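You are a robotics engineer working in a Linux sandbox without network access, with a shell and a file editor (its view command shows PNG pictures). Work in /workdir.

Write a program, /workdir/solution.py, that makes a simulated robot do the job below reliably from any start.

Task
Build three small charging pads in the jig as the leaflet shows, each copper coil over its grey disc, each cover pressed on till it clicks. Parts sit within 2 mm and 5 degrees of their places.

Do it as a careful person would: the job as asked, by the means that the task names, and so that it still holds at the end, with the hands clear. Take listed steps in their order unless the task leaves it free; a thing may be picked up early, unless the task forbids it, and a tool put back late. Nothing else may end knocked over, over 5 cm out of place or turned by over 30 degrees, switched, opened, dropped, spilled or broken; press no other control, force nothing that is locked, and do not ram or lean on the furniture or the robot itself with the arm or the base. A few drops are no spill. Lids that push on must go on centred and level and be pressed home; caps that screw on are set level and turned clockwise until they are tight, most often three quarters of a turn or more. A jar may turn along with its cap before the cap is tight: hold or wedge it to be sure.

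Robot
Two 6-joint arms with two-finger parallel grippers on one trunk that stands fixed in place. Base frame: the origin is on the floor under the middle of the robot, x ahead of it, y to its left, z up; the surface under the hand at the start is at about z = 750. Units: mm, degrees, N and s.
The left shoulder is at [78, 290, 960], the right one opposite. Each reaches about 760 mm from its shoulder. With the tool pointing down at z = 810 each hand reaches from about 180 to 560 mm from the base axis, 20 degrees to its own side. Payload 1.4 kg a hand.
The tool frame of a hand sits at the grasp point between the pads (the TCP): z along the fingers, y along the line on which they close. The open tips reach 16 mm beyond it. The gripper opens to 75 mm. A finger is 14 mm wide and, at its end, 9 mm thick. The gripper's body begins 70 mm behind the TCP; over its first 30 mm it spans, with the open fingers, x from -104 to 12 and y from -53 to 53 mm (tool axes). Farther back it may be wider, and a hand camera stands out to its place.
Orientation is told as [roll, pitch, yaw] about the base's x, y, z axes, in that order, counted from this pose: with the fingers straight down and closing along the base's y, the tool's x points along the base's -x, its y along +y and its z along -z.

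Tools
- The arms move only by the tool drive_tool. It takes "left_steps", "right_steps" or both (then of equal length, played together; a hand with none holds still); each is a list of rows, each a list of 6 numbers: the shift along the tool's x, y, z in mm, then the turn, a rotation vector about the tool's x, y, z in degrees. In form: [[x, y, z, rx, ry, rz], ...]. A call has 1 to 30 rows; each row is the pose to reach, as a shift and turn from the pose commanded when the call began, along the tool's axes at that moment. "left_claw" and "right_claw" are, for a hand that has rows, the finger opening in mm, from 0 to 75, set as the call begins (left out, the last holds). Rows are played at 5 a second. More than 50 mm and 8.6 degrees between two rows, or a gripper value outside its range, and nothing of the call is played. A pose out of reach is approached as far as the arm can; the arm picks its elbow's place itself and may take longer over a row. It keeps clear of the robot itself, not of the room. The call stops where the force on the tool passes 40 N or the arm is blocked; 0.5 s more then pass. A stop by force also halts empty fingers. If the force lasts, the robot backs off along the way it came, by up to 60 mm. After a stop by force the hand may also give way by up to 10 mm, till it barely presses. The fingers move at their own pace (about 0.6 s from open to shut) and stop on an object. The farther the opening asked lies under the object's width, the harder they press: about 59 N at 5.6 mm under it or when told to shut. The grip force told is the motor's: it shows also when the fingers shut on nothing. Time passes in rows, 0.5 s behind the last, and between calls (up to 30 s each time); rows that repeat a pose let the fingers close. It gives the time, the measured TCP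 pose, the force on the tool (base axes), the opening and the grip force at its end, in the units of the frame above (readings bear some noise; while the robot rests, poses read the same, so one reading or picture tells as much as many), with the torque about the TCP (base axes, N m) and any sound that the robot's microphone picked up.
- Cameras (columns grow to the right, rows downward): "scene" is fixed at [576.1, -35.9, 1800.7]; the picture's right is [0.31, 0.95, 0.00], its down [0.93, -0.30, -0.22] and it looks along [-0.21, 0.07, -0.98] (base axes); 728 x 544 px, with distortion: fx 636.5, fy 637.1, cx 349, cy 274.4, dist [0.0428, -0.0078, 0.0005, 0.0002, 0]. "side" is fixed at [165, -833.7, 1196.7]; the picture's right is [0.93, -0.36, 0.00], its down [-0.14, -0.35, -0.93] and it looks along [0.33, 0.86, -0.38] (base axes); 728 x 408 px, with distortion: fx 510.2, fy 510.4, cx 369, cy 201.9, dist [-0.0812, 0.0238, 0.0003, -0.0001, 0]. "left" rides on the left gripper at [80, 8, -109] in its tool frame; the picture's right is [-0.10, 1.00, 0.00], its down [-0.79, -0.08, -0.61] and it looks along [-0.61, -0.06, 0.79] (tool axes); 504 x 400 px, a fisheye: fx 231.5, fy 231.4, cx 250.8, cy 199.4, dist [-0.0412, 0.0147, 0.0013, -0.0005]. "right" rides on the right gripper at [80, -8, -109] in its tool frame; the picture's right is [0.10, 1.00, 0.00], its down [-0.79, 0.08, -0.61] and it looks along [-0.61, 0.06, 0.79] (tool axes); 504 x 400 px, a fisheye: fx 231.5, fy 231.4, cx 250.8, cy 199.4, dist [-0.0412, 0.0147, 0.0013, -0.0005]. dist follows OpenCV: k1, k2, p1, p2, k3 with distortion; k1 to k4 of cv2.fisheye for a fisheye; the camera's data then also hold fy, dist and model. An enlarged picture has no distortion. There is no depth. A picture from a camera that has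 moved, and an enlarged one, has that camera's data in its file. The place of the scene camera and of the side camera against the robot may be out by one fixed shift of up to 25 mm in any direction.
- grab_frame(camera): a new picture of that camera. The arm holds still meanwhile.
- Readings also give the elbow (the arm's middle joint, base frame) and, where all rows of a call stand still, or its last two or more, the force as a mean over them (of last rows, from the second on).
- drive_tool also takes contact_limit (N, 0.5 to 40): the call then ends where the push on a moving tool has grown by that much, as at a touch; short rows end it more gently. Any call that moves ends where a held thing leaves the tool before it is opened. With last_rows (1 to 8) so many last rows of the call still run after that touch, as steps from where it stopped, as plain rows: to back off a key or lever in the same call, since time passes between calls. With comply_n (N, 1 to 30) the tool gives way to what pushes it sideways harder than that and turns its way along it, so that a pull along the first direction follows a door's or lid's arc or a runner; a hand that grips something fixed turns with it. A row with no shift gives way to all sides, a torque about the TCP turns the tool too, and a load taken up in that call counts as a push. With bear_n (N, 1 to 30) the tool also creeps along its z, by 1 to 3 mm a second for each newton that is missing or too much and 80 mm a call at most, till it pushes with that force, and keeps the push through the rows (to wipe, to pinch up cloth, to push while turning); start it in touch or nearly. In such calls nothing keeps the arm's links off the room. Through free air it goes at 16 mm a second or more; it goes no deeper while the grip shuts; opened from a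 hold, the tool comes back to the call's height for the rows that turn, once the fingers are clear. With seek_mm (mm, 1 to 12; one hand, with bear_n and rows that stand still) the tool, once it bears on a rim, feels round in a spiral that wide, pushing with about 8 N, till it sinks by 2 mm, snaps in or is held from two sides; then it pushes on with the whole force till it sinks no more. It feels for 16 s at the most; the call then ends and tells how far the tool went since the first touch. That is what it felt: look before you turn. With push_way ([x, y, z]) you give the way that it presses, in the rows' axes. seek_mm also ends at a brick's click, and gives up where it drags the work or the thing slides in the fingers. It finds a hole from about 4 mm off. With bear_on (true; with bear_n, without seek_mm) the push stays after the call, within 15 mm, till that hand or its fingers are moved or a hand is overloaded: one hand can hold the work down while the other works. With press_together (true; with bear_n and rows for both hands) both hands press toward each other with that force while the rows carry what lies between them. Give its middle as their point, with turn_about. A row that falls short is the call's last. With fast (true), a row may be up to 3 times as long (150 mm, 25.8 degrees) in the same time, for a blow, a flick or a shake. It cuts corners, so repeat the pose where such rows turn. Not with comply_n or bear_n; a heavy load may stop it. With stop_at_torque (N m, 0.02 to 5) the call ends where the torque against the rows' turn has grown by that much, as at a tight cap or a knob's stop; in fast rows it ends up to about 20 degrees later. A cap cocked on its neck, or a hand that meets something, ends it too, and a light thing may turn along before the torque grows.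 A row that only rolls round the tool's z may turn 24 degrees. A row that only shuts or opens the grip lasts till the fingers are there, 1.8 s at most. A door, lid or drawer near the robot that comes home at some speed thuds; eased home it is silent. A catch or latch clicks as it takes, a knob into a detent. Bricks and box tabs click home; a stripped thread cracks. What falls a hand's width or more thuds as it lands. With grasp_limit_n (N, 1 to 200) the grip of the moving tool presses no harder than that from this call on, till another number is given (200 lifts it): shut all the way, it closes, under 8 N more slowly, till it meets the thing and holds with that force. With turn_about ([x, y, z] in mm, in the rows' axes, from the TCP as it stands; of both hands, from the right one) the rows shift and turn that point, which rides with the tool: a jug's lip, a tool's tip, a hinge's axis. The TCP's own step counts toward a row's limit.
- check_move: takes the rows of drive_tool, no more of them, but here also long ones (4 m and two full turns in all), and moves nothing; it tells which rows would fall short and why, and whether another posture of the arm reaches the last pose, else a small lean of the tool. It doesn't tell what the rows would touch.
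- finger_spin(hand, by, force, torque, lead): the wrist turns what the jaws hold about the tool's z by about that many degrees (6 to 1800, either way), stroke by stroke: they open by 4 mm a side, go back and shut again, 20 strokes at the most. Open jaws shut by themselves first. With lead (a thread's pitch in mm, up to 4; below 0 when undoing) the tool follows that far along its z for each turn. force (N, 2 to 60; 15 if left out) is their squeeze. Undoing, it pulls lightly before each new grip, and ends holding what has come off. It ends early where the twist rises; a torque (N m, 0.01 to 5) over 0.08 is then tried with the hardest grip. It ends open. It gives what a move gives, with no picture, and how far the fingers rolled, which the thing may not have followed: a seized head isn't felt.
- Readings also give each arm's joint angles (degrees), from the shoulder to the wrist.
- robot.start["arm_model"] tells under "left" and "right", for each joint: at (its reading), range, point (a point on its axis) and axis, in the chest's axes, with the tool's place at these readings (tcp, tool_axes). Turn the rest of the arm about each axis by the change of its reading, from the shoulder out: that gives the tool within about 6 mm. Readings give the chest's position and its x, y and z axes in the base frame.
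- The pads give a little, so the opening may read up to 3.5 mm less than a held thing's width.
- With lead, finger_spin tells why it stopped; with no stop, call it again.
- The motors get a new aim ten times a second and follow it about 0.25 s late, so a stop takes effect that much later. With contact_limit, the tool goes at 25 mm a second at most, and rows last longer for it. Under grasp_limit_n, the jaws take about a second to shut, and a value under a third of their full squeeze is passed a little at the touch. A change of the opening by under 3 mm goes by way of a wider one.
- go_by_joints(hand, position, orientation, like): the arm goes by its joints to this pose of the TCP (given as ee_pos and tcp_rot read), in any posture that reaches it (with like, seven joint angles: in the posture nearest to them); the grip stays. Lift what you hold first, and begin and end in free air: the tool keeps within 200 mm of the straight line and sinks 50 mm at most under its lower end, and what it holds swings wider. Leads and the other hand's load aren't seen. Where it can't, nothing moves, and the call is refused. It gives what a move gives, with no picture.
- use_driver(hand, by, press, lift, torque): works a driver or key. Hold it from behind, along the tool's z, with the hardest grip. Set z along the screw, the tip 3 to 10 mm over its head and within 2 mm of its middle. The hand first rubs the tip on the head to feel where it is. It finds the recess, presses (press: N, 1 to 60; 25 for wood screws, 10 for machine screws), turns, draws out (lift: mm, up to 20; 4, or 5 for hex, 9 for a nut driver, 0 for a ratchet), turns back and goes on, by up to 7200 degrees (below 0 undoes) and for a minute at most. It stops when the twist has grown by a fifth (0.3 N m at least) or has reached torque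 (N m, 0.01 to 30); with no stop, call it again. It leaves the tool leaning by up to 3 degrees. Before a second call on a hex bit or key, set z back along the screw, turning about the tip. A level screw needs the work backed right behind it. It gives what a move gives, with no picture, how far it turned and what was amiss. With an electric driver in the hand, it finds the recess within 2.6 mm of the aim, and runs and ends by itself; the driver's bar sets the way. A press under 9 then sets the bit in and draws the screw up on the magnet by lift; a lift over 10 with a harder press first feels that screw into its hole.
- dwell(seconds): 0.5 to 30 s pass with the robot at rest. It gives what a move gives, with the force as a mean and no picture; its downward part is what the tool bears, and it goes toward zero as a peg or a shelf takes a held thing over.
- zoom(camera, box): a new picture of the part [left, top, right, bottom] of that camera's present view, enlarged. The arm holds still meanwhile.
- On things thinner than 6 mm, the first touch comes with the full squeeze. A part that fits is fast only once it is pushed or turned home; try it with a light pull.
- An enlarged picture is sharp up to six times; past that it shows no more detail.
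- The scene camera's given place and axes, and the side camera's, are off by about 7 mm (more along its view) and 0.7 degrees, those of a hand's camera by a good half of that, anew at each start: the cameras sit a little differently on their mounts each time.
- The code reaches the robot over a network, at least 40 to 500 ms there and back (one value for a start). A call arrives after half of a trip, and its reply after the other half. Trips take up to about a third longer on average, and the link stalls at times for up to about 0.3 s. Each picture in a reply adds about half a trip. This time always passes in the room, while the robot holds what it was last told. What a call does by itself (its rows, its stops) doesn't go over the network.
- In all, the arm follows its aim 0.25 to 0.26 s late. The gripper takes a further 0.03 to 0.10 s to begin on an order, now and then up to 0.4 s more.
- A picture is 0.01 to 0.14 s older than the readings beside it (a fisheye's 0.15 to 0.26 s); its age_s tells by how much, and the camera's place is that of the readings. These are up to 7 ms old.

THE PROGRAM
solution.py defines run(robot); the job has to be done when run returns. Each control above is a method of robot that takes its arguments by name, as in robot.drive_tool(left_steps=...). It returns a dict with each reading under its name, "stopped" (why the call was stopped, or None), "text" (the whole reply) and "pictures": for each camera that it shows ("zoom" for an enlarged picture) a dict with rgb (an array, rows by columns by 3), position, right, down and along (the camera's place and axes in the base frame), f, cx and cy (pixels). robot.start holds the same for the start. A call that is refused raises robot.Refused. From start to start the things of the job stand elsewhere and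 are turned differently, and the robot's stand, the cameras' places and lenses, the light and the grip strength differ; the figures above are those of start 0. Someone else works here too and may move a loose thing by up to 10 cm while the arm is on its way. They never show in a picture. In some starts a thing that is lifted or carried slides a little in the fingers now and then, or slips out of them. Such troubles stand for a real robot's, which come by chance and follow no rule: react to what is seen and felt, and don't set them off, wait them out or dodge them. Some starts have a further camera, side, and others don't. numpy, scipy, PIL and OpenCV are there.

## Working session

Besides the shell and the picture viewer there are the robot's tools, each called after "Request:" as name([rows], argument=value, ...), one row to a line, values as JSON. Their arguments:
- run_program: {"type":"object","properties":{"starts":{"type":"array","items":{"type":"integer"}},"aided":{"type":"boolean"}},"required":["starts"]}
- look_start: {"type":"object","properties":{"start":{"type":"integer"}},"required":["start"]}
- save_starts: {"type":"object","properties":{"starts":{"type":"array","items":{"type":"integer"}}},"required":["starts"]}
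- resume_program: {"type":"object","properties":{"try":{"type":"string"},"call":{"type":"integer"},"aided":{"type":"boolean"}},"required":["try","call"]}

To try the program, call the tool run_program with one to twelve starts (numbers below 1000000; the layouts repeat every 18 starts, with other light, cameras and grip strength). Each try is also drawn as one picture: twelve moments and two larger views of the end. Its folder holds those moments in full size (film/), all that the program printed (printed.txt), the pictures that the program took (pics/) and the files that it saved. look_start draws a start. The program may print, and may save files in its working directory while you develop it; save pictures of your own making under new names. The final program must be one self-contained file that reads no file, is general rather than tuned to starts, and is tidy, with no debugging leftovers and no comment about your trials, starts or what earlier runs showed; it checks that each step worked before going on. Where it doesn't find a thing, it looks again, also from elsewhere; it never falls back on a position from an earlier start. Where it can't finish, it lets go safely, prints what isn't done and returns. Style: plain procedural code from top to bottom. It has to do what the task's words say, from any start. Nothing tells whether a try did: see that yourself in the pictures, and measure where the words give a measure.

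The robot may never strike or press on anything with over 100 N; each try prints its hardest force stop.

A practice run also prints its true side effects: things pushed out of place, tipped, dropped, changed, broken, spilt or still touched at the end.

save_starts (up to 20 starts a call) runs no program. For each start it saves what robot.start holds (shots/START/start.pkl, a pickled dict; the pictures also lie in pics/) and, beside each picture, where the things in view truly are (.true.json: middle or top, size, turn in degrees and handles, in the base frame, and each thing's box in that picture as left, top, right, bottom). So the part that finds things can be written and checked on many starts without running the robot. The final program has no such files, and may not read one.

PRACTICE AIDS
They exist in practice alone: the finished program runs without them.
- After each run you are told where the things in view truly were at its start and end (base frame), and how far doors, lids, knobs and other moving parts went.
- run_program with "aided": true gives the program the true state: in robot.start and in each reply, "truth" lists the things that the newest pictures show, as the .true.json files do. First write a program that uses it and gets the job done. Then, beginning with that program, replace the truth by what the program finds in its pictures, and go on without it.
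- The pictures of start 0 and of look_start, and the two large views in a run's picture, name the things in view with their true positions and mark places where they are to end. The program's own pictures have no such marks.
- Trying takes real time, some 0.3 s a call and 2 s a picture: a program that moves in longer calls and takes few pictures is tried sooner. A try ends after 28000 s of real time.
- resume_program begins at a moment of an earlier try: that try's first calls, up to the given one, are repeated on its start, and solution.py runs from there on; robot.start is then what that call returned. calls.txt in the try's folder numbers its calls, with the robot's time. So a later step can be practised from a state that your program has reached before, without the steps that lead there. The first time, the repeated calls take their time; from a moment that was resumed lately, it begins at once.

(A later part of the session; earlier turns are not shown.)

Request:
run_program(starts=[36,38,41,42,44,45,46,47,48,51,52,53], aided=true)

```text
start 36: the program ran to its end; ended at 1299 s after 641 calls; force stops 0; side effects: none; picture: runs/028_start36/film.png
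truly, at the start (base frame, mm): bottom shell middle [365.0, 333.0, 771.0], turned -4.0 degrees; ferrite disc middle [526.0, 177.0, 767.0], turned -89.0 degrees; copper coil middle [528.0, -51.0, 767.0], turned -89.0 degrees; circuit board middle [450.0, 86.0, 768.0], turned -89.0 degrees; bottom shell middle [465.0, 327.0, 771.0], turned -4.0 degrees; ferrite disc middle [527.0, 101.0, 767.0], turned -89.0 degrees; copper coil middle [529.0, -127.0, 767.0], turned -89.0 degrees; circuit board middle [451.0, -14.0, 768.0], turned -89.0 degrees; bottom shell middle [564.0, 320.0, 771.0], turned -4.0 degrees; ferrite disc middle [527.0, 25.0, 767.0], turned -89.0 degrees; copper coil middle [529.0, -203.0, 767.0], turned -89.0 degrees; circuit board middle [452.0, -114.0, 768.0], turned -89.0 degrees; top cover middle [364.0, -322.0, 771.0], turned -4.0 degrees; top cover middle [464.0, -329.0, 771.0], turned -4.0 degrees; top cover middle [563.0, -336.0, 771.0], turned -4.0 degrees; post cap middle [325.0, 445.0, 757.0], turned -90.0 degrees
truly, at the end (base frame, mm): bottom shell middle [350.0, 90.0, 773.0], turned -90.0 degrees; ferrite disc middle [366.0, 90.0, 773.0], turned -79.0 degrees; copper coil middle [366.0, 91.0, 775.0], turned -123.0 degrees; circuit board middle [331.0, 91.0, 774.0], turned -90.0 degrees; bottom shell middle [350.0, -10.0, 773.0], turned -90.0 degrees; ferrite disc middle [367.0, -9.0, 773.0], turned -69.0 degrees; copper coil middle [366.0, -110.0, 775.0], turned -109.0 degrees; circuit board middle [332.0, -9.0, 774.0], turned -90.0 degrees; bottom shell middle [350.0, -110.0, 773.0], turned -90.0 degrees; ferrite disc middle [367.0, -110.0, 773.0], turned -57.0 degrees; copper coil middle [367.0, -9.0, 775.0], turned -101.0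 degrees; circuit board middle [331.0, -110.0, 774.0], turned -90.0 degrees; top cover middle [356.0, 90.0, 776.0], turned 90.0 degrees; top cover middle [356.0, -10.0, 776.0], turned 90.0 degrees; top cover middle [356.0, -110.0, 776.0], turned -90.0 degrees; post cap middle [325.0, 445.0, 757.0], turned -90.0 degrees
[5, 5, 5] 3 1299.2

start 38: the program ran to its end; ended at 1436 s after 712 calls; force stops 0; side effects: none; picture: runs/028_start38/film.png
truly, at the start (base frame, mm): bottom shell middle [405.0, 317.0, 771.0], turned 3.0 degrees; ferrite disc middle [578.0, 193.0, 767.0], turned -90.0 degrees; copper coil middle [579.0, -35.0, 767.0], turned -90.0 degrees; circuit board middle [501.0, 103.0, 768.0], turned -90.0 degrees; bottom shell middle [505.0, 322.0, 771.0], turned 3.0 degrees; ferrite disc middle [578.0, 117.0, 767.0], turned -90.0 degrees; copper coil middle [579.0, -111.0, 767.0], turned -90.0 degrees; circuit board middle [501.0, 3.0, 768.0], turned -90.0 degrees; bottom shell middle [605.0, 327.0, 771.0], turned 3.0 degrees; ferrite disc middle [578.0, 41.0, 767.0], turned -90.0 degrees; copper coil middle [579.0, -187.0, 767.0], turned -90.0 degrees; circuit board middle [502.0, -97.0, 768.0], turned -90.0 degrees; top cover middle [399.0, -314.0, 771.0], turned 3.0 degrees; top cover middle [499.0, -308.0, 771.0], turned 3.0 degrees; top cover middle [598.0, -303.0, 771.0], turned 3.0 degrees; post cap middle [375.0, 445.0, 757.0], turned -90.0 degrees
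truly, at the end (base frame, mm): bottom shell middle [400.0, -110.0, 773.0], turned -90.0 degrees; ferrite disc middle [416.0, 91.0, 773.0], turned -79.0 degrees; copper coil middle [416.0, -110.0, 775.0], turned -122.0 degrees; circuit board middle [381.0, 91.0, 774.0], turned -90.0 degrees; bottom shell middle [400.0, -10.0, 773.0], turned -90.0 degrees; ferrite disc middle [416.0, -110.0, 773.0], turned -110.0 degrees; copper coil middle [417.0, 90.0, 775.0], turned -101.0 degrees; circuit board middle [382.0, -10.0, 774.0], turned -90.0 degrees; bottom shell middle [400.0, 90.0, 773.0], turned -90.0 degrees; ferrite disc middle [417.0, -11.0, 773.0], turned -57.0 degrees; copper coil middle [417.0, -10.0, 775.0], turned -102.0 degrees; circuit board middle [381.0, -110.0, 774.0], turned -90.0 degrees; top cover middle [406.0, 90.0, 776.0], turned 90.0 degrees; top cover middle [406.0, -10.0, 776.0], turned -90.0 degrees; top cover middle [406.0, -110.0, 776.0], turned 90.0 degrees; post cap middle [375.0, 445.0, 757.0], turned -90.0 degrees
[5, 5, 5] 3 1436.0

start 41: the program ran to its end; ended at 1611 s after 797 calls; force stops 0; side effects: none; picture: runs/028_start41/film.png
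truly, at the start (base frame, mm): bottom shell middle [356.0, 268.0, 771.0], turned -1.0 degrees; ferrite disc middle [540.0, 145.0, 767.0], turned -90.0 degrees; copper coil middle [540.0, -83.0, 767.0], turned -90.0 degrees; circuit board middle [463.0, 55.0, 768.0], turned -90.0 degrees; bottom shell middle [456.0, 266.0, 771.0], turned -1.0 degrees; ferrite disc middle [540.0, 69.0, 767.0], turned -90.0 degrees; copper coil middle [540.0, -159.0, 767.0], turned -90.0 degrees; circuit board middle [463.0, -45.0, 768.0], turned -90.0 degrees; bottom shell middle [556.0, 263.0, 771.0], turned -1.0 degrees; ferrite disc middle [540.0, -7.0, 767.0], turned -90.0 degrees; copper coil middle [541.0, -235.0, 767.0], turned -90.0 degrees; circuit board middle [463.0, -145.0, 768.0], turned -90.0 degrees; top cover middle [404.0, -374.0, 771.0], turned 1.0 degrees; top cover middle [504.0, -372.0, 771.0], turned 1.0 degrees; top cover middle [604.0, -370.0, 771.0], turned 1.0 degrees; post cap middle [325.0, 395.0, 757.0], turned -90.0 degrees
truly, at the end (base frame, mm): bottom shell middle [350.0, -160.0, 773.0], turned -90.0 degrees; ferrite disc middle [366.0, 40.0, 773.0], turned -71.0 degrees; copper coil middle [367.0, -160.0, 775.0], turned -100.0 degrees; circuit board middle [331.0, 40.0, 774.0], turned -90.0 degrees; bottom shell middle [350.0, -60.0, 773.0], turned -90.0 degrees; ferrite disc middle [366.0, -59.0, 773.0], turned -63.0 degrees; copper coil middle [366.0, -59.0, 775.0], turned -102.0 degrees; circuit board middle [331.0, -60.0, 774.0], turned -90.0 degrees; bottom shell middle [350.0, 40.0, 773.0], turned -90.0 degrees; ferrite disc middle [367.0, -160.0, 773.0], turned -123.0 degrees; copper coil middle [366.0, 40.0, 775.0], turned -97.0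 degrees; circuit board middle [332.0, -160.0, 774.0], turned -90.0 degrees; top cover middle [356.0, 40.0, 776.0], turned -90.0 degrees; top cover middle [356.0, -60.0, 776.0], turned -90.0 degrees; top cover middle [356.0, -160.0, 776.0], turned -91.0 degrees; arm collar middle [325.0, 515.0, 765.0], turned -90.0 degrees
[5, 5, 5] 3 1611.0

start 42: the program ran to its end; ended at 1403 s after 651 calls; force stops 0; side effects: none; picture: runs/028_start42/film.png
truly, at the start (base frame, mm): bottom shell middle [373.0, 256.0, 771.0], turned 1.0 degrees; ferrite disc middle [542.0, 142.0, 767.0], turned -91.0 degrees; copper coil middle [539.0, -86.0, 767.0], turned -91.0 degrees; circuit board middle [464.0, 52.0, 768.0], turned -91.0 degrees; bottom shell middle [473.0, 258.0, 771.0], turned 1.0 degrees; ferrite disc middle [541.0, 66.0, 767.0], turned -91.0 degrees; copper coil middle [538.0, -162.0, 767.0], turned -91.0 degrees; circuit board middle [463.0, -48.0, 768.0], turned -91.0 degrees; bottom shell middle [573.0, 259.0, 771.0], turned 1.0 degrees; ferrite disc middle [540.0, -10.0, 767.0], turned -91.0 degrees; copper coil middle [538.0, -238.0, 767.0], turned -91.0 degrees; circuit board middle [462.0, -148.0, 768.0], turned -91.0 degrees; top cover middle [328.0, -371.0, 771.0], turned 4.0 degrees; top cover middle [428.0, -364.0, 771.0], turned 4.0 degrees; top cover middle [527.0, -357.0, 771.0], turned 4.0 degrees; post cap middle [325.0, 395.0, 757.0], turned -90.0 degrees
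truly, at the end (base frame, mm): bottom shell middle [350.0, -160.0, 773.0], turned -90.0 degrees; ferrite disc middle [367.0, 40.0, 773.0], turned -78.0 degrees; copper coil middle [366.0, -60.0, 775.0], turned -124.0 degrees; circuit board middle [331.0, 40.0, 774.0], turned -90.0 degrees; bottom shell middle [350.0, -60.0, 773.0], turned -90.0 degrees; ferrite disc middle [366.0, -60.0, 773.0], turned -64.0 degrees; copper coil middle [367.0, -160.0, 775.0], turned -102.0 degrees; circuit board middle [332.0, -60.0, 774.0], turned -90.0 degrees; bottom shell middle [350.0, 40.0, 773.0], turned -90.0 degrees; ferrite disc middle [366.0, -160.0, 773.0], turned -124.0 degrees; copper coil middle [366.0, 40.0, 775.0], turned -100.0 degrees; circuit board middle [331.0, -160.0, 774.0], turned -90.0 degrees; top cover middle [356.0, 40.0, 776.0], turned -90.0 degrees; top cover middle [356.0, -60.0, 776.0], turned -90.0 degrees; top cover middle [356.0, -160.0, 776.0], turned -90.0 degrees; post cap middle [325.0, 395.0, 757.0], turned -90.0 degrees
[5, 5, 5] 3 1402.8

start 44: the program ran to its end; ended at 1382 s after 606 calls; force stops 0; side effects: none; picture: runs/028_start44/film.png
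truly, at the start (base frame, mm): bottom shell middle [366.0, 376.0, 771.0], turned -5.0 degrees; ferrite disc middle [596.0, 218.0, 767.0], turned -91.0 degrees; copper coil middle [592.0, -10.0, 767.0], turned -91.0 degrees; circuit board middle [517.0, 129.0, 768.0], turned -91.0 degrees; bottom shell middle [466.0, 367.0, 771.0], turned -5.0 degrees; ferrite disc middle [595.0, 142.0, 767.0], turned -91.0 degrees; copper coil middle [590.0, -86.0, 767.0], turned -91.0 degrees; circuit board middle [515.0, 29.0, 768.0], turned -91.0 degrees; bottom shell middle [565.0, 357.0, 771.0], turned -5.0 degrees; ferrite disc middle [593.0, 66.0, 767.0], turned -91.0 degrees; copper coil middle [589.0, -162.0, 767.0], turned -91.0 degrees; circuit board middle [514.0, -71.0, 768.0], turned -91.0 degrees; top cover middle [371.0, -277.0, 771.0], turned 0.0 degrees; top cover middle [471.0, -277.0, 771.0], turned 0.0 degrees; top cover middle [571.0, -277.0, 771.0], turned 0.0 degrees; cover board middle [471.0, -277.0, 758.0], turned -90.0 degrees
truly, at the end (base frame, mm): bottom shell middle [400.0, -60.0, 773.0], turned -90.0 degrees; ferrite disc middle [417.0, 141.0, 773.0], turned -83.0 degrees; copper coil middle [416.0, -60.0, 775.0], turned -123.0 degrees; circuit board middle [382.0, 141.0, 774.0], turned -90.0 degrees; bottom shell middle [400.0, 140.0, 773.0], turned -90.0 degrees; ferrite disc middle [416.0, 40.0, 773.0], turned -77.0 degrees; copper coil middle [417.0, 140.0, 775.0], turned -92.0 degrees; circuit board middle [515.0, 29.0, 768.0], turned -91.0 degrees; bottom shell middle [400.0, 40.0, 773.0], turned -90.0 degrees; ferrite disc middle [416.0, -60.0, 773.0], turned -76.0 degrees; copper coil middle [597.0, -161.0, 769.0], turned -81.0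 degrees; circuit board middle [381.0, -60.0, 774.0], turned -90.0 degrees; top cover middle [406.0, 140.0, 776.0], turned -90.0 degrees; top cover middle [406.0, -60.0, 776.0], turned 90.0 degrees; top cover middle [571.0, -277.0, 771.0], turned 0.0 degrees; post cap middle [375.0, 495.0, 757.0], turned -90.0 degrees
[5, 2, 5] 2 1381.8

start 45: the program ran to its end; ended at 1179 s after 624 calls; force stops 0; side effects: none; picture: runs/028_start45/film.png
truly, at the start (base frame, mm): bottom shell middle [360.0, 282.0, 771.0], turned 2.0 degrees; ferrite disc middle [532.0, 129.0, 767.0], turned -89.0 degrees; copper coil middle [534.0, -99.0, 767.0], turned -89.0 degrees; circuit board middle [455.0, 39.0, 768.0], turned -89.0 degrees; bottom shell middle [460.0, 286.0, 771.0], turned 2.0 degrees; ferrite disc middle [532.0, 53.0, 767.0], turned -89.0 degrees; copper coil middle [534.0, -175.0, 767.0], turned -89.0 degrees; circuit board middle [456.0, -61.0, 768.0], turned -89.0 degrees; bottom shell middle [560.0, 289.0, 771.0], turned 2.0 degrees; ferrite disc middle [533.0, -23.0, 767.0], turned -89.0 degrees; copper coil middle [535.0, -251.0, 767.0], turned -89.0 degrees; circuit board middle [457.0, -161.0, 768.0], turned -89.0 degrees; top cover middle [310.0, -370.0, 771.0], turned 0.0 degrees; top cover middle [410.0, -370.0, 771.0], turned 0.0 degrees; top cover middle [510.0, -371.0, 771.0], turned 0.0 degrees; cover board middle [410.0, -371.0, 758.0], turned -90.0 degrees
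truly, at the end (base frame, mm): bottom shell middle [350.0, -160.0, 773.0], turned -90.0 degrees; ferrite disc middle [367.0, 41.0, 773.0], turned -67.0 degrees; copper coil middle [366.0, -159.0, 775.0], turned -103.0 degrees; circuit board middle [332.0, 41.0, 774.0], turned -90.0 degrees; bottom shell middle [350.0, 40.0, 773.0], turned -90.0 degrees; ferrite disc middle [367.0, -60.0, 773.0], turned -59.0 degrees; copper coil middle [366.0, -59.0, 775.0], turned -101.0 degrees; circuit board middle [332.0, -59.0, 774.0], turned -90.0 degrees; bottom shell middle [350.0, -60.0, 773.0], turned -90.0 degrees; ferrite disc middle [366.0, -159.0, 773.0], turned -122.0 degrees; copper coil middle [367.0, 41.0, 775.0], turned -93.0 degrees; circuit board middle [332.0, -160.0, 774.0], turned -90.0 degrees; top cover middle [356.0, 40.0, 776.0], turned -90.0 degrees; top cover middle [356.0, -60.0, 776.0], turned -90.0 degrees; top cover middle [356.0, -160.0, 776.0], turned -90.0 degrees; arm collar middle [325.0, 515.0, 765.0], turned -90.0 degrees
[5, 5, 5] 3 1179.3

start 46: the program ran to its end; ended at 1155 s after 659 calls; force stops 0; side effects: none; picture: runs/028_start46/film.png
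truly, at the start (base frame, mm): bottom shell middle [403.0, 329.0, 771.0], turned -10.0 degrees; ferrite disc middle [541.0, 190.0, 767.0], turned -91.0 degrees; copper coil middle [537.0, -38.0, 767.0], turned -91.0 degrees; circuit board middle [463.0, 102.0, 768.0], turned -91.0 degrees; bottom shell middle [501.0, 312.0, 771.0], turned -10.0 degrees; ferrite disc middle [540.0, 114.0, 767.0], turned -91.0 degrees; copper coil middle [536.0, -114.0, 767.0], turned -91.0 degrees; circuit board middle [461.0, 2.0, 768.0], turned -91.0 degrees; bottom shell middle [600.0, 296.0, 771.0], turned -10.0 degrees; ferrite disc middle [539.0, 38.0, 767.0], turned -91.0 degrees; copper coil middle [535.0, -190.0, 767.0], turned -91.0 degrees; circuit board middle [459.0, -98.0, 768.0], turned -91.0 degrees; top cover middle [340.0, -322.0, 771.0], turned 3.0 degrees; top cover middle [440.0, -318.0, 771.0], turned 3.0 degrees; top cover middle [540.0, -313.0, 771.0], turned 3.0 degrees; post cap middle [325.0, 445.0, 757.0], turned -90.0 degrees
truly, at the end (base frame, mm): bottom shell middle [350.0, -110.0, 773.0], turned -90.0 degrees; ferrite disc middle [367.0, 90.0, 773.0], turned -78.0 degrees; copper coil middle [367.0, 90.0, 775.0], turned -123.0 degrees; circuit board middle [332.0, 90.0, 774.0], turned -89.0 degrees; bottom shell middle [350.0, 90.0, 773.0], turned -90.0 degrees; ferrite disc middle [367.0, -10.0, 773.0], turned -78.0 degrees; copper coil middle [367.0, -110.0, 775.0], turned -111.0 degrees; circuit board middle [331.0, -10.0, 774.0], turned -90.0 degrees; bottom shell middle [350.0, -10.0, 773.0], turned -90.0 degrees; ferrite disc middle [367.0, -110.0, 773.0], turned -52.0 degrees; copper coil middle [366.0, -10.0, 775.0], turned -100.0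 degrees; circuit board middle [332.0, -110.0, 774.0], turned -90.0 degrees; top cover middle [356.0, 90.0, 776.0], turned -90.0 degrees; top cover middle [356.0, -10.0, 776.0], turned -90.0 degrees; top cover middle [356.0, -110.0, 776.0], turned -90.0 degrees; post cap middle [325.0, 445.0, 757.0], turned -90.0 degrees
[5, 5, 5] 3 1155.4

start 47: the program ran to its end; ended at 1131 s after 594 calls; force stops 0; side effects: none; picture: runs/028_start47/film.png
truly, at the start (base frame, mm): bottom shell middle [353.0, 393.0, 771.0], turned 3.0 degrees; ferrite disc middle [546.0, 288.0, 767.0], turned -90.0 degrees; copper coil middle [545.0, 60.0, 767.0], turned -90.0 degrees; circuit board middle [469.0, 199.0, 768.0], turned -90.0 degrees; bottom shell middle [453.0, 398.0, 771.0], turned 3.0 degrees; ferrite disc middle [546.0, 212.0, 767.0], turned -90.0 degrees; copper coil middle [545.0, -16.0, 767.0], turned -90.0 degrees; circuit board middle [469.0, 99.0, 768.0], turned -90.0 degrees; bottom shell middle [552.0, 403.0, 771.0], turned 3.0 degrees; ferrite disc middle [546.0, 136.0, 767.0], turned -90.0 degrees; copper coil middle [545.0, -92.0, 767.0], turned -90.0 degrees; circuit board middle [468.0, -1.0, 768.0], turned -90.0 degrees; top cover middle [325.0, -199.0, 771.0], turned -8.0 degrees; top cover middle [424.0, -213.0, 771.0], turned -8.0 degrees; top cover middle [523.0, -228.0, 771.0], turned -8.0 degrees; shell board middle [452.0, 405.0, 758.0], turned -87.0 degrees
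truly, at the end (base frame, mm): bottom shell middle [350.0, 190.0, 773.0], turned -90.0 degrees; ferrite disc middle [367.0, 190.0, 773.0], turned -82.0 degrees; copper coil middle [367.0, 190.0, 775.0], turned -55.0 degrees; circuit board middle [332.0, 190.0, 774.0], turned -90.0 degrees; bottom shell middle [350.0, 90.0, 773.0], turned -90.0 degrees; ferrite disc middle [367.0, 90.0, 773.0], turned -80.0 degrees; copper coil middle [366.0, -10.0, 775.0], turned -124.0 degrees; circuit board middle [332.0, 91.0, 774.0], turned -90.0 degrees; bottom shell middle [350.0, -10.0, 773.0], turned -90.0 degrees; ferrite disc middle [366.0, -10.0, 773.0], turned -77.0 degrees; copper coil middle [367.0, 90.0, 775.0], turned -101.0 degrees; circuit board middle [331.0, -10.0, 774.0], turned -90.0 degrees; top cover middle [356.0, 190.0, 776.0], turned 90.0 degrees; top cover middle [356.0, 90.0, 776.0], turned 90.0 degrees; top cover middle [356.0, -10.0, 776.0], turned 90.0 degrees; post cap middle [325.0, 545.0, 757.0], turned -90.0 degrees
[5, 5, 5] 3 1131.0

start 48: the program ran to its end; ended at 1229 s after 643 calls; force stops 0; side effects: none; picture: runs/028_start48/film.png
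truly, at the start (base frame, mm): bottom shell middle [338.0, 373.0, 771.0], turned 3.0 degrees; ferrite disc middle [535.0, 243.0, 767.0], turned -90.0 degrees; copper coil middle [533.0, 15.0, 767.0], turned -90.0 degrees; circuit board middle [457.0, 154.0, 768.0], turned -90.0 degrees; bottom shell middle [438.0, 378.0, 771.0], turned 3.0 degrees; ferrite disc middle [535.0, 167.0, 767.0], turned -90.0 degrees; copper coil middle [533.0, -61.0, 767.0], turned -90.0 degrees; circuit board middle [457.0, 54.0, 768.0], turned -90.0 degrees; bottom shell middle [538.0, 383.0, 771.0], turned 3.0 degrees; ferrite disc middle [534.0, 91.0, 767.0], turned -90.0 degrees; copper coil middle [532.0, -137.0, 767.0], turned -90.0 degrees; circuit board middle [456.0, -46.0, 768.0], turned -90.0 degrees; top cover middle [334.0, -278.0, 771.0], turned 8.0 degrees; top cover middle [433.0, -264.0, 771.0], turned 8.0 degrees; top cover middle [532.0, -250.0, 771.0], turned 8.0 degrees; cover board middle [433.0, -264.0, 758.0], turned -82.0 degrees
truly, at the end (base frame, mm): bottom shell middle [350.0, -60.0, 773.0], turned -90.0 degrees; ferrite disc middle [366.0, 140.0, 773.0], turned -87.0 degrees; copper coil middle [366.0, 140.0, 775.0], turned -59.0 degrees; circuit board middle [331.0, 40.0, 774.0], turned -90.0 degrees; bottom shell middle [350.0, 140.0, 773.0], turned -90.0 degrees; ferrite disc middle [367.0, 40.0, 773.0], turned -79.0 degrees; copper coil middle [367.0, -60.0, 775.0], turned -123.0 degrees; circuit board middle [331.0, 140.0, 774.0], turned -90.0 degrees; bottom shell middle [350.0, 40.0, 773.0], turned -90.0 degrees; ferrite disc middle [367.0, -59.0, 773.0], turned -67.0 degrees; copper coil middle [367.0, 40.0, 775.0], turned -112.0 degrees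; circuit board middle [331.0, -60.0, 774.0], turned -90.0 degrees; top cover middle [356.0, 140.0, 776.0], turned -89.0 degrees; top cover middle [356.0, 40.0, 776.0], turned 90.0 degrees; top cover middle [356.0, -60.0, 776.0], turned 90.0 degrees; post cap middle [325.0, 495.0, 757.0], turned -90.0 degrees
[5, 5, 5] 3 1228.7

start 51: the program ran to its end; ended at 1401 s after 722 calls; force stops 0; side effects: none; picture: runs/028_start51/film.png
truly, at the start (base frame, mm): bottom shell middle [336.0, 231.0, 771.0], turned 4.0 degrees; ferrite disc middle [531.0, 121.0, 767.0], turned -90.0 degrees; copper coil middle [531.0, -107.0, 767.0], turned -90.0 degrees; circuit board middle [454.0, 31.0, 768.0], turned -90.0 degrees; bottom shell middle [436.0, 238.0, 771.0], turned 4.0 degrees; ferrite disc middle [531.0, 45.0, 767.0], turned -90.0 degrees; copper coil middle [531.0, -183.0, 767.0], turned -90.0 degrees; circuit board middle [454.0, -69.0, 768.0], turned -90.0 degrees; bottom shell middle [536.0, 244.0, 771.0], turned 4.0 degrees; ferrite disc middle [531.0, -31.0, 767.0], turned -90.0 degrees; copper coil middle [531.0, -259.0, 767.0], turned -90.0 degrees; circuit board middle [454.0, -169.0, 768.0], turned -90.0 degrees; top cover middle [315.0, -373.0, 771.0], turned -4.0 degrees; top cover middle [415.0, -379.0, 771.0], turned -4.0 degrees; top cover middle [515.0, -385.0, 771.0], turned -4.0 degrees; post cap middle [325.0, 395.0, 757.0], turned -90.0 degrees
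truly, at the end (base frame, mm): bottom shell middle [350.0, -60.0, 773.0], turned -90.0 degrees; ferrite disc middle [366.0, 40.0, 773.0], turned -69.0 degrees; copper coil middle [366.0, -160.0, 775.0], turned -102.0 degrees; circuit board middle [331.0, 41.0, 774.0], turned -89.0 degrees; bottom shell middle [350.0, -160.0, 773.0], turned -90.0 degrees; ferrite disc middle [366.0, -59.0, 773.0], turned -61.0 degrees; copper coil middle [367.0, -60.0, 775.0], turned -100.0 degrees; circuit board middle [331.0, -59.0, 774.0], turned -90.0 degrees; bottom shell middle [350.0, 40.0, 773.0], turned -90.0 degrees; ferrite disc middle [366.0, -160.0, 773.0], turned -122.0 degrees; copper coil middle [366.0, 40.0, 775.0], turned -100.0 degrees; circuit board middle [331.0, -160.0, 774.0], turned -90.0 degrees; top cover middle [356.0, 40.0, 776.0], turned -90.0 degrees; top cover middle [356.0, -60.0, 776.0], turned -90.0 degrees; top cover middle [356.0, -160.0, 776.0], turned -90.0 degrees; arm collar middle [325.0, 515.0, 765.0], turned -90.0 degrees
[5, 5, 5] 2 1400.9

start 52: the program ran to its end; ended at 1600 s after 816 calls; force stops 0; side effects: none; picture: runs/028_start52/film.png
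truly, at the start (base frame, mm): bottom shell middle [417.0, 228.0, 771.0], turned 1.0 degrees; ferrite disc middle [594.0, 123.0, 767.0], turned -90.0 degrees; copper coil middle [594.0, -105.0, 767.0], turned -90.0 degrees; circuit board middle [517.0, 33.0, 768.0], turned -90.0 degrees; bottom shell middle [517.0, 229.0, 771.0], turned 1.0 degrees; ferrite disc middle [594.0, 47.0, 767.0], turned -90.0 degrees; copper coil middle [594.0, -181.0, 767.0], turned -90.0 degrees; circuit board middle [517.0, -67.0, 768.0], turned -90.0 degrees; bottom shell middle [617.0, 230.0, 771.0], turned 1.0 degrees; ferrite disc middle [594.0, -29.0, 767.0], turned -90.0 degrees; copper coil middle [594.0, -257.0, 767.0], turned -90.0 degrees; circuit board middle [517.0, -167.0, 768.0], turned -90.0 degrees; top cover middle [373.0, -380.0, 771.0], turned 1.0 degrees; top cover middle [473.0, -378.0, 771.0], turned 1.0 degrees; top cover middle [573.0, -376.0, 771.0], turned 1.0 degrees; post cap middle [375.0, 395.0, 757.0], turned -90.0 degrees
truly, at the end (base frame, mm): bottom shell middle [400.0, -60.0, 773.0], turned -90.0 degrees; ferrite disc middle [416.0, -159.0, 773.0], turned -101.0 degrees; copper coil middle [417.0, -160.0, 775.0], turned -101.0 degrees; circuit board middle [382.0, 41.0, 774.0], turned -90.0 degrees; bottom shell middle [400.0, -160.0, 773.0], turned -90.0 degrees; ferrite disc middle [417.0, 41.0, 773.0], turned -71.0 degrees; copper coil middle [417.0, -60.0, 775.0], turned -102.0 degrees; circuit board middle [382.0, -60.0, 774.0], turned -90.0 degrees; bottom shell middle [400.0, 40.0, 773.0], turned -90.0 degrees; ferrite disc middle [417.0, -60.0, 773.0], turned -120.0 degrees; copper coil middle [417.0, 41.0, 775.0], turned -98.0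 degrees; circuit board middle [382.0, -159.0, 774.0], turned -90.0 degrees; top cover middle [406.0, 40.0, 776.0], turned -90.0 degrees; top cover middle [406.0, -60.0, 776.0], turned -90.0 degrees; top cover middle [406.0, -160.0, 776.0], turned -90.0 degrees; post cap middle [375.0, 395.0, 757.0], turned -90.0 degrees
[5, 5, 5] 3 1600.2

start 53: the program ran to its end; ended at 1485 s after 651 calls; force stops 0; side effects: none; picture: runs/028_start53/film.png
truly, at the start (base frame, mm): bottom shell middle [380.0, 241.0, 771.0], turned 5.0 degrees; ferrite disc middle [540.0, 130.0, 767.0], turned -90.0 degrees; copper coil middle [540.0, -98.0, 767.0], turned -90.0 degrees; circuit board middle [463.0, 40.0, 768.0], turned -90.0 degrees; bottom shell middle [479.0, 250.0, 771.0], turned 5.0 degrees; ferrite disc middle [540.0, 54.0, 767.0], turned -90.0 degrees; copper coil middle [540.0, -174.0, 767.0], turned -90.0 degrees; circuit board middle [463.0, -60.0, 768.0], turned -90.0 degrees; bottom shell middle [579.0, 259.0, 771.0], turned 5.0 degrees; ferrite disc middle [540.0, -22.0, 767.0], turned -90.0 degrees; copper coil middle [540.0, -250.0, 767.0], turned -90.0 degrees; circuit board middle [463.0, -160.0, 768.0], turned -90.0 degrees; top cover middle [368.0, -376.0, 771.0], turned 0.0 degrees; top cover middle [468.0, -377.0, 771.0], turned 0.0 degrees; top cover middle [568.0, -377.0, 771.0], turned 0.0 degrees; post cap middle [325.0, 395.0, 757.0], turned -90.0 degrees
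truly, at the end (base frame, mm): bottom shell middle [350.0, 40.0, 773.0], turned -90.0 degrees; ferrite disc middle [367.0, 41.0, 773.0], turned -70.0 degrees; copper coil middle [366.0, -160.0, 775.0], turned -112.0 degrees; circuit board middle [331.0, 41.0, 774.0], turned -90.0 degrees; bottom shell middle [350.0, -160.0, 773.0], turned -90.0 degrees; ferrite disc middle [367.0, -60.0, 773.0], turned -61.0 degrees; copper coil middle [367.0, -60.0, 775.0], turned -99.0 degrees; circuit board middle [332.0, -59.0, 774.0], turned -91.0 degrees; bottom shell middle [350.0, -60.0, 773.0], turned -90.0 degrees; ferrite disc middle [366.0, -160.0, 773.0], turned -125.0 degrees; copper coil middle [366.0, 41.0, 775.0], turned -101.0 degrees; circuit board middle [331.0, -160.0, 774.0], turned -90.0 degrees; top cover middle [356.0, 40.0, 776.0], turned -90.0 degrees; top cover middle [356.0, -60.0, 776.0], turned -90.0 degrees; top cover middle [356.0, -160.0, 776.0], turned -90.0 degrees; arm collar middle [325.0, 515.0, 765.0], turned -90.0 degrees
[5, 5, 5] 3 1485.0
```

```bash
cd /workdir; cat > dev/sm.sh <<'EOF'
#!/bin/bash
for f in /workdir/runs/$1*/log.txt; do echo "--- $f" | sed 's/.*runs.//; s/.log.txt//' | tr '\n' ' '; grep "^==\|NOTE\|FAIL\|STOPPED\|REACH\|pressed\|SOUND" $f | sed -E 's/ +/ /g; s/\[ /[/g; s/ \]/]/g; s/([0-9])\.[0-9]*/\1/g; s/ ?NOTE //' | awk '/^==/{printf "%s@%s ", substr($2,1,3), $NF; next} /swaying/{printf "~"; next} /grip changed/{printf "g"; next} /SOUND.*snap/{printf "! "; next} /pressed/{printf "P%s ", $2; next} /STOPPED.*held/{next} {printf "{%s} ", substr($0,1,45)}'; echo; done
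EOF
chmod +x dev/sm.sh; dev/sm.sh 028
```

```text
028_start36 she@53 she@134 gshe@199 dis@279 dis@344 dis@400 dis@489 coi@561 coi@648 coi@720 boa@793 boa@879 boa@968 cov@1038 ! cov@1106 ! P12 cov@1202 ! 
028_start38 she@44 she@114 gshe@177 gshe@237 dis@299 gdis@374 dis@414 dis@504 {slipped disc 25 540 [468 -4 833]} {lost disc [476 -5 766]} {found [598 43 765] yaw -0 tilt 0} dis@574 coi@666 coi@741 coi@799 gboa@883 boa@957 boa@1041 cov@1130 ! P12 cov@1245 ! sli@1319 cov@1360 ! 
028_start41 she@41 she@116 she@191 gshe@288 dis@367 dis@444 dis@526 coi@604 gcoi@711 ggcoi@794 gcoi@886 boa@950 boa@1054 boa@1155 cov@1218 ! cov@1319 g{slipped cover 43 1366 [352 30 801]} {lost cover [352 30 766]} ~~{found [351 28 771] yaw 180 tilt 0} ! P12 sli@1434 cov@1480 ! P12 
028_start42 she@55 she@126 she@203 she@285 dis@368 dis@447 dis@535 coi@605 coi@688 coi@771 boa@843 boa@946 boa@1047 cov@1124 ! P12 cov@1234 ! cov@1314 ! 
028_start44 she@49 {slipped shell 38 86 [380 389 820]} {lost shell [380 388 766]} {found [371 409 764] yaw 79 tilt 17} she@138 she@197 ~she@277 she@348 dis@418 dis@490 dis@556 coi@640 gcoi@726 {slipped coil 22 768 [563 -126 808]} {lost coil [562 -126 766]} {lost coil [562 -126 766]} {lost coil [562 -126 766]} {lost coil [562 -126 766]} {FAIL coil 1} coi@914 boa@993 boa@1069 cov@1155 ~~~~~~~~~~! cov@1259 ! P12 
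028_start45 she@42 she@108 she@185 she@255 dis@308 dis@383 dis@455 coi@508 coi@587 coi@643 boa@723 gboa@788 boa@864 cov@968 ~! cov@1036 ! cov@1096 ! 
028_start46 she@43 she@103 she@175 she@222 dis@296 dis@381 dis@436 coi@499 coi@592 coi@650 boa@717 boa@800 boa@862 cov@935 g! cov@1011 ! P12 cov@1089 ! 
028_start47 she@43 she@107 she@172 she@225 dis@286 gdis@355 dis@424 gcoi@482 coi@556 gcoi@625 gboa@687 boa@763 boa@851 cov@913 ! cov@981 ! cov@1053 ! 
028_start48 she@43 she@124 she@209 dis@271 dis@353 dis@426 coi@486 coi@556 coi@622 boa@682 boa@767 boa@847 cov@919 ~~~~~~~~! P12 cov@1074 ! cov@1145 ! 
028_start51 she@45 she@109 she@192 she@288 dis@372 dis@457 dis@532 coi@601 coi@680 coi@755 boa@828 boa@909 boa@1010 cov@1089 ! P12 cov@1188 P12 P28 cov@1315 ! 
028_start52 she@53 gshe@145 she@241 she@321 she@381 dis@435 {slipped disc 19 465 [490 -76 830]} {lost disc [497 -79 766]} {found [582 39 763] yaw -4 tilt 19} dis@501 dis@581 dis@665 dis@695 gdis@802 coi@838 gcoi@903 coi@973 boa@1051 boa@1128 boa@1190 boa@1280 cov@1344 ! cov@1404 ! cov@1475 {slipped cover 30 1503 [484 -292 826]} {lost cover [484 -293 766]} {found [487 -345 761] yaw 86 tilt 7} cov@1532 ! 
028_start53 she@55 she@147 she@227 she@320 dis@397 dis@498 dis@591 coi@668 coi@749 coi@829 boa@916 boa@1007 boa@1110 cov@1198 ! P12 cov@1315 ! cov@1403 ! 
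```

```bash
cd /workdir; f() { sed -E 's/ +/ /g; s/\[ /[/g; s/ \]/]/g; s/(\.[0-9][0-9])[0-9]+/\1/g' | cut -c1-${1:-135}; }; grep -B6 -A34 "NOTE slipped coil" runs/028_start44/log.txt | grep -v "^   move\|jump miss" | f 150; echo; awk '/^== cover/{n++} n==2' runs/028_start51/log.txt | grep -v "^   move\|jump miss" | tail -42 | f 120
```

```text
 look 112 r 0.56 0.61 off [-0.29 0.03 -0.28 0.08 0.14 0.04] pe:0.63/284 co:0.44/315 co:0.48/77 bo:0.57/102 co:0.81/48 co:0.69/163
 servo [0.84 -0.01 -1.7 0.2 -0.54 -0.28]
 look 113 r 0.55 0.61 off [0.28 -0.09 0.3 -0. 0.03 -0.01] pe:0.60/279 co:0.45/314 co:0.47/77 bo:0.57/97 co:0.80/48 co:0.68/158
 servo [0.58 0.06 0.8 0.19 -0.62 -0.31]
 closed 38.3
NOTE slipped coil 22.4 768.8 [563.35 -126.28 808.91]
STOPPED stopped in row 12 (right hand): the held thing left the tool; the commanded pose is now the measured one
 grip vs plan [3.11 -0. 1.5 0.37 0.83 0.22] width 0.0 tips -0.58
 tray peg board 0.51 [0.85 1.07 0. 0. -0. -0.13]
 tray cover rack 0.52 [-0.08 1.74 0. -0. -0. -0.09]
 tray shell rack 0.73 [-1.1 1.58 0. 0. 0. 0.04]
NOTE lost coil [562.63 -126.43 766.]
 above [('0.46 0.86', [571.0, -124.0], 39)]
 true copper coil [597, -161, 769] yaw -81.0 tilt 39
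 look 114 r 0.64 0.66 off [-0.55 1.52 0.08 -0.11 0.17 0.1] pe:0.62/347 co:0.59/75 bo:0.58/159 co:0.83/44 co:0.72/202
 inspect [0.21 0.2 0.2 0.15 0.14 0.14 0.14 0.13 0.13 0.12 0.11] [16.76 3.07 -13.22 -3.06 23.05 -0.11]
 tray peg board 0.51 [0.87 0.94 0. 0. -0. -0.12]
 tray cover rack 0.52 [-0.17 1.81 0. -0. -0. -0.1]
 tray shell rack 0.74 [-1.11 1.58 0. 0. 0. 0.03]
NOTE lost coil [562.63 -126.43 766.]
 above [('0.46 0.86', [571.0, -124.0], 39)]
 look 116 r 0.63 0.65 off [0.39 0.25 0.42 -0.06 -0.1 -0.01] pe:0.62/340 co:0.59/72 bo:0.56/183 co:0.81/49 co:0.72/211
 inspect [0.22 0.2 0.15 0.14 0.14 0.1 0.09 0.09] [16.86 5.57 -3.56 1.83 24.98 0.13]
 tray peg board 0.51 [0.86 0.88 0. 0. -0. -0.12]
 tray cover rack 0.52 [-0.26 1.86 0. 0. 0. -0.12]
 tray shell rack 0.73 [-1.1 1.58 0. 0. 0. 0.03]
NOTE lost coil [562.63 -126.43 766.]
 above [('0.46 0.87', [571.0, -124.0], 39)]
 look 118 r 0.64 0.65 off [-0.65 -0.19 -0.17 0.09 -0. 0.05] pe:0.63/332 co:0.58/76 bo:0.57/152 co:0.83/44 co:0.72/206

 servo [0.86 0.91 -0.2 0.1 -0.8 -0.37]
 true top cover [357, -59, 780] yaw -90.0 tilt 1
 look 211 r 0.56 0.57 off [0.21 -0.2 -0.3 -0.02 0.01 0.08] pe:0.74/136 di:0.49/69 co:0.54/109 bo:0.55/184 ji:0.57/634 co
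 servo [-0.69 -0.71 1.41 -0.29 -0.66 -0.08]
 true top cover [358, -58, 780] yaw -90.0 tilt 1
 look 212 r 0.55 0.57 off [-0.17 0.22 0.21 0.01 0.03 -0.06] pe:0.71/136 di:0.49/69 co:0.53/109 bo:0.55/186 ji:0.58/628 c
 servo [0.64 0.44 1.38 -0.01 -0.98 0.18]
 true top cover [356, -60, 777] yaw -90.0 tilt 1
 look 213 r 0.57 0.57 off [0.16 0.42 0.4 0. -0.03 0.08] pe:0.75/137 di:0.48/70 co:0.55/111 bo:0.55/186 ji:0.55/650 co:0.
 down 2 [-0.01 -0.33 0.99 -0.54 -0.34 -0.29] lowest 0.00 [-4.5 -2.2 4.1]
 true bottom shell [350, -60, 773] yaw -90.0 tilt 1
 true ferrite disc [367, -59, 773] yaw -61.0 tilt 1
 true copper coil [367, -60, 775] yaw -100.0 tilt 1
 true circuit board [332, -59, 774] yaw -90.0 tilt 1
 true top cover [356, -60, 776] yaw -90.0 tilt 1
 look 214 r 0.56 0.57 off [-0.03 -0.22 0.05 0.01 0.07 0.] pe:0.69/137 di:0.49/70 co:0.54/111 bo:0.55/186 ji:0.54/646 co:
 down 7 [0.11 -0.18 0.77 -0.54 -0.35 -0.25] lowest 0.00 [-0.9 -1.6 5.1]
 true top cover [356, -60, 776] yaw -90.0 tilt 0
 look 215 r 0.57 0.56 off [-0.46 0.12 -0.4 -0.07 0.03 0.] pe:0.75/149 di:0.41/63 co:0.53/99 bo:0.54/164 ji:0.57/671 co:0
 inspect [0.74 0.71 0.71 0.71 0.51 0.4] [-0.01 -0.05 -0.86 0.27 0.68 -0.01]
 look 217 r 0.58 0.58 off [0.28 0.25 0.25 0.11 -0.07 0.05] pe:0.83/82 di:0.37/58 co:0.50/91 bo:0.55/148 ji:0.61/506 co:0
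 look 218 r 0.60 0.59 off [-0.02 -0.36 -0.2 -0.09 0.14 -0.06] pe:0.77/155 di:0.43/64 co:0.55/101 bo:0.55/167 ji:0.59/754
 servo [0.1 0.25 -5.39 0.08 0.04 0.02]
 look 219 r 0.61 0.59 off [0.1 0.03 -0.14 0.11 -0.05 -0.04] pe:0.77/156 di:0.42/65 co:0.55/103 bo:0.56/172 ji:0.59/726 c
 servo [1.9 1.46 -1.71 0.26 -0.21 -0.22]
 look 220 r 0.61 0.59 off [-0.49 0.58 0.03 -0.09 -0.04 0.08] pe:0.79/148 di:0.44/65 co:0.54/102 bo:0.56/171 ji:0.59/758 
 servo [-0.63 -0.36 -0.17 -0. 0.16 -0.24]
 pressed 12 [-0.6 -0.2 14.1]
 true ferrite disc [366, -59, 773] yaw -61.0 tilt 0
 true circuit board [331, -60, 774] yaw -90.0 tilt 0
 look 221 r 0.59 0.59 off [0.25 0.04 1.84 0.06 -0.1 0.02] pe:0.79/144 di:0.45/65 co:0.54/101 bo:0.53/169 ji:0.57/795 co:
 servo [-4.67 -3.37 -0.3 -0.78 1.19 0.2]
 look 222 r 0.60 0.59 off [-0.35 -0.18 -1.74 -0.03 0.15 0.02] pe:0.77/154 di:0.44/66 co:0.54/103 bo:0.56/174 ji:0.59/745
 servo [1.91 1.45 -0.24 0.25 -0.19 0.47]
 look 223 r 0.61 0.59 off [-0.02 0.34 -0.28 -0.03 -0.06 -0.01] pe:0.79/148 di:0.45/66 co:0.55/102 bo:0.55/172 ji:0.60/75
 servo [-0.07 -0.21 -0.55 -0.08 0.27 0.22]
 pressed 28 [2.5 -1.2 25.9]
 true circuit board [331, -59, 774] yaw -90.0 tilt 0
 look 224 r 0.57 0.57 off [0.63 -0.82 0.09 0.1 0.03 -0.09] pe:0.76/153 di:0.42/63 co:0.51/99 bo:0.56/163 ji:0.57/689 co:
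 inspect [0.72 0.69 0.69 0.69 0.69 0.39] [-0.08 0.21 0.04 0.06 0.03 0.24]
 placed [0.17 0.08 -0.03 -0.33 0.4 0.01] tilt 0.5
CHECKPOINT 1315.8
```

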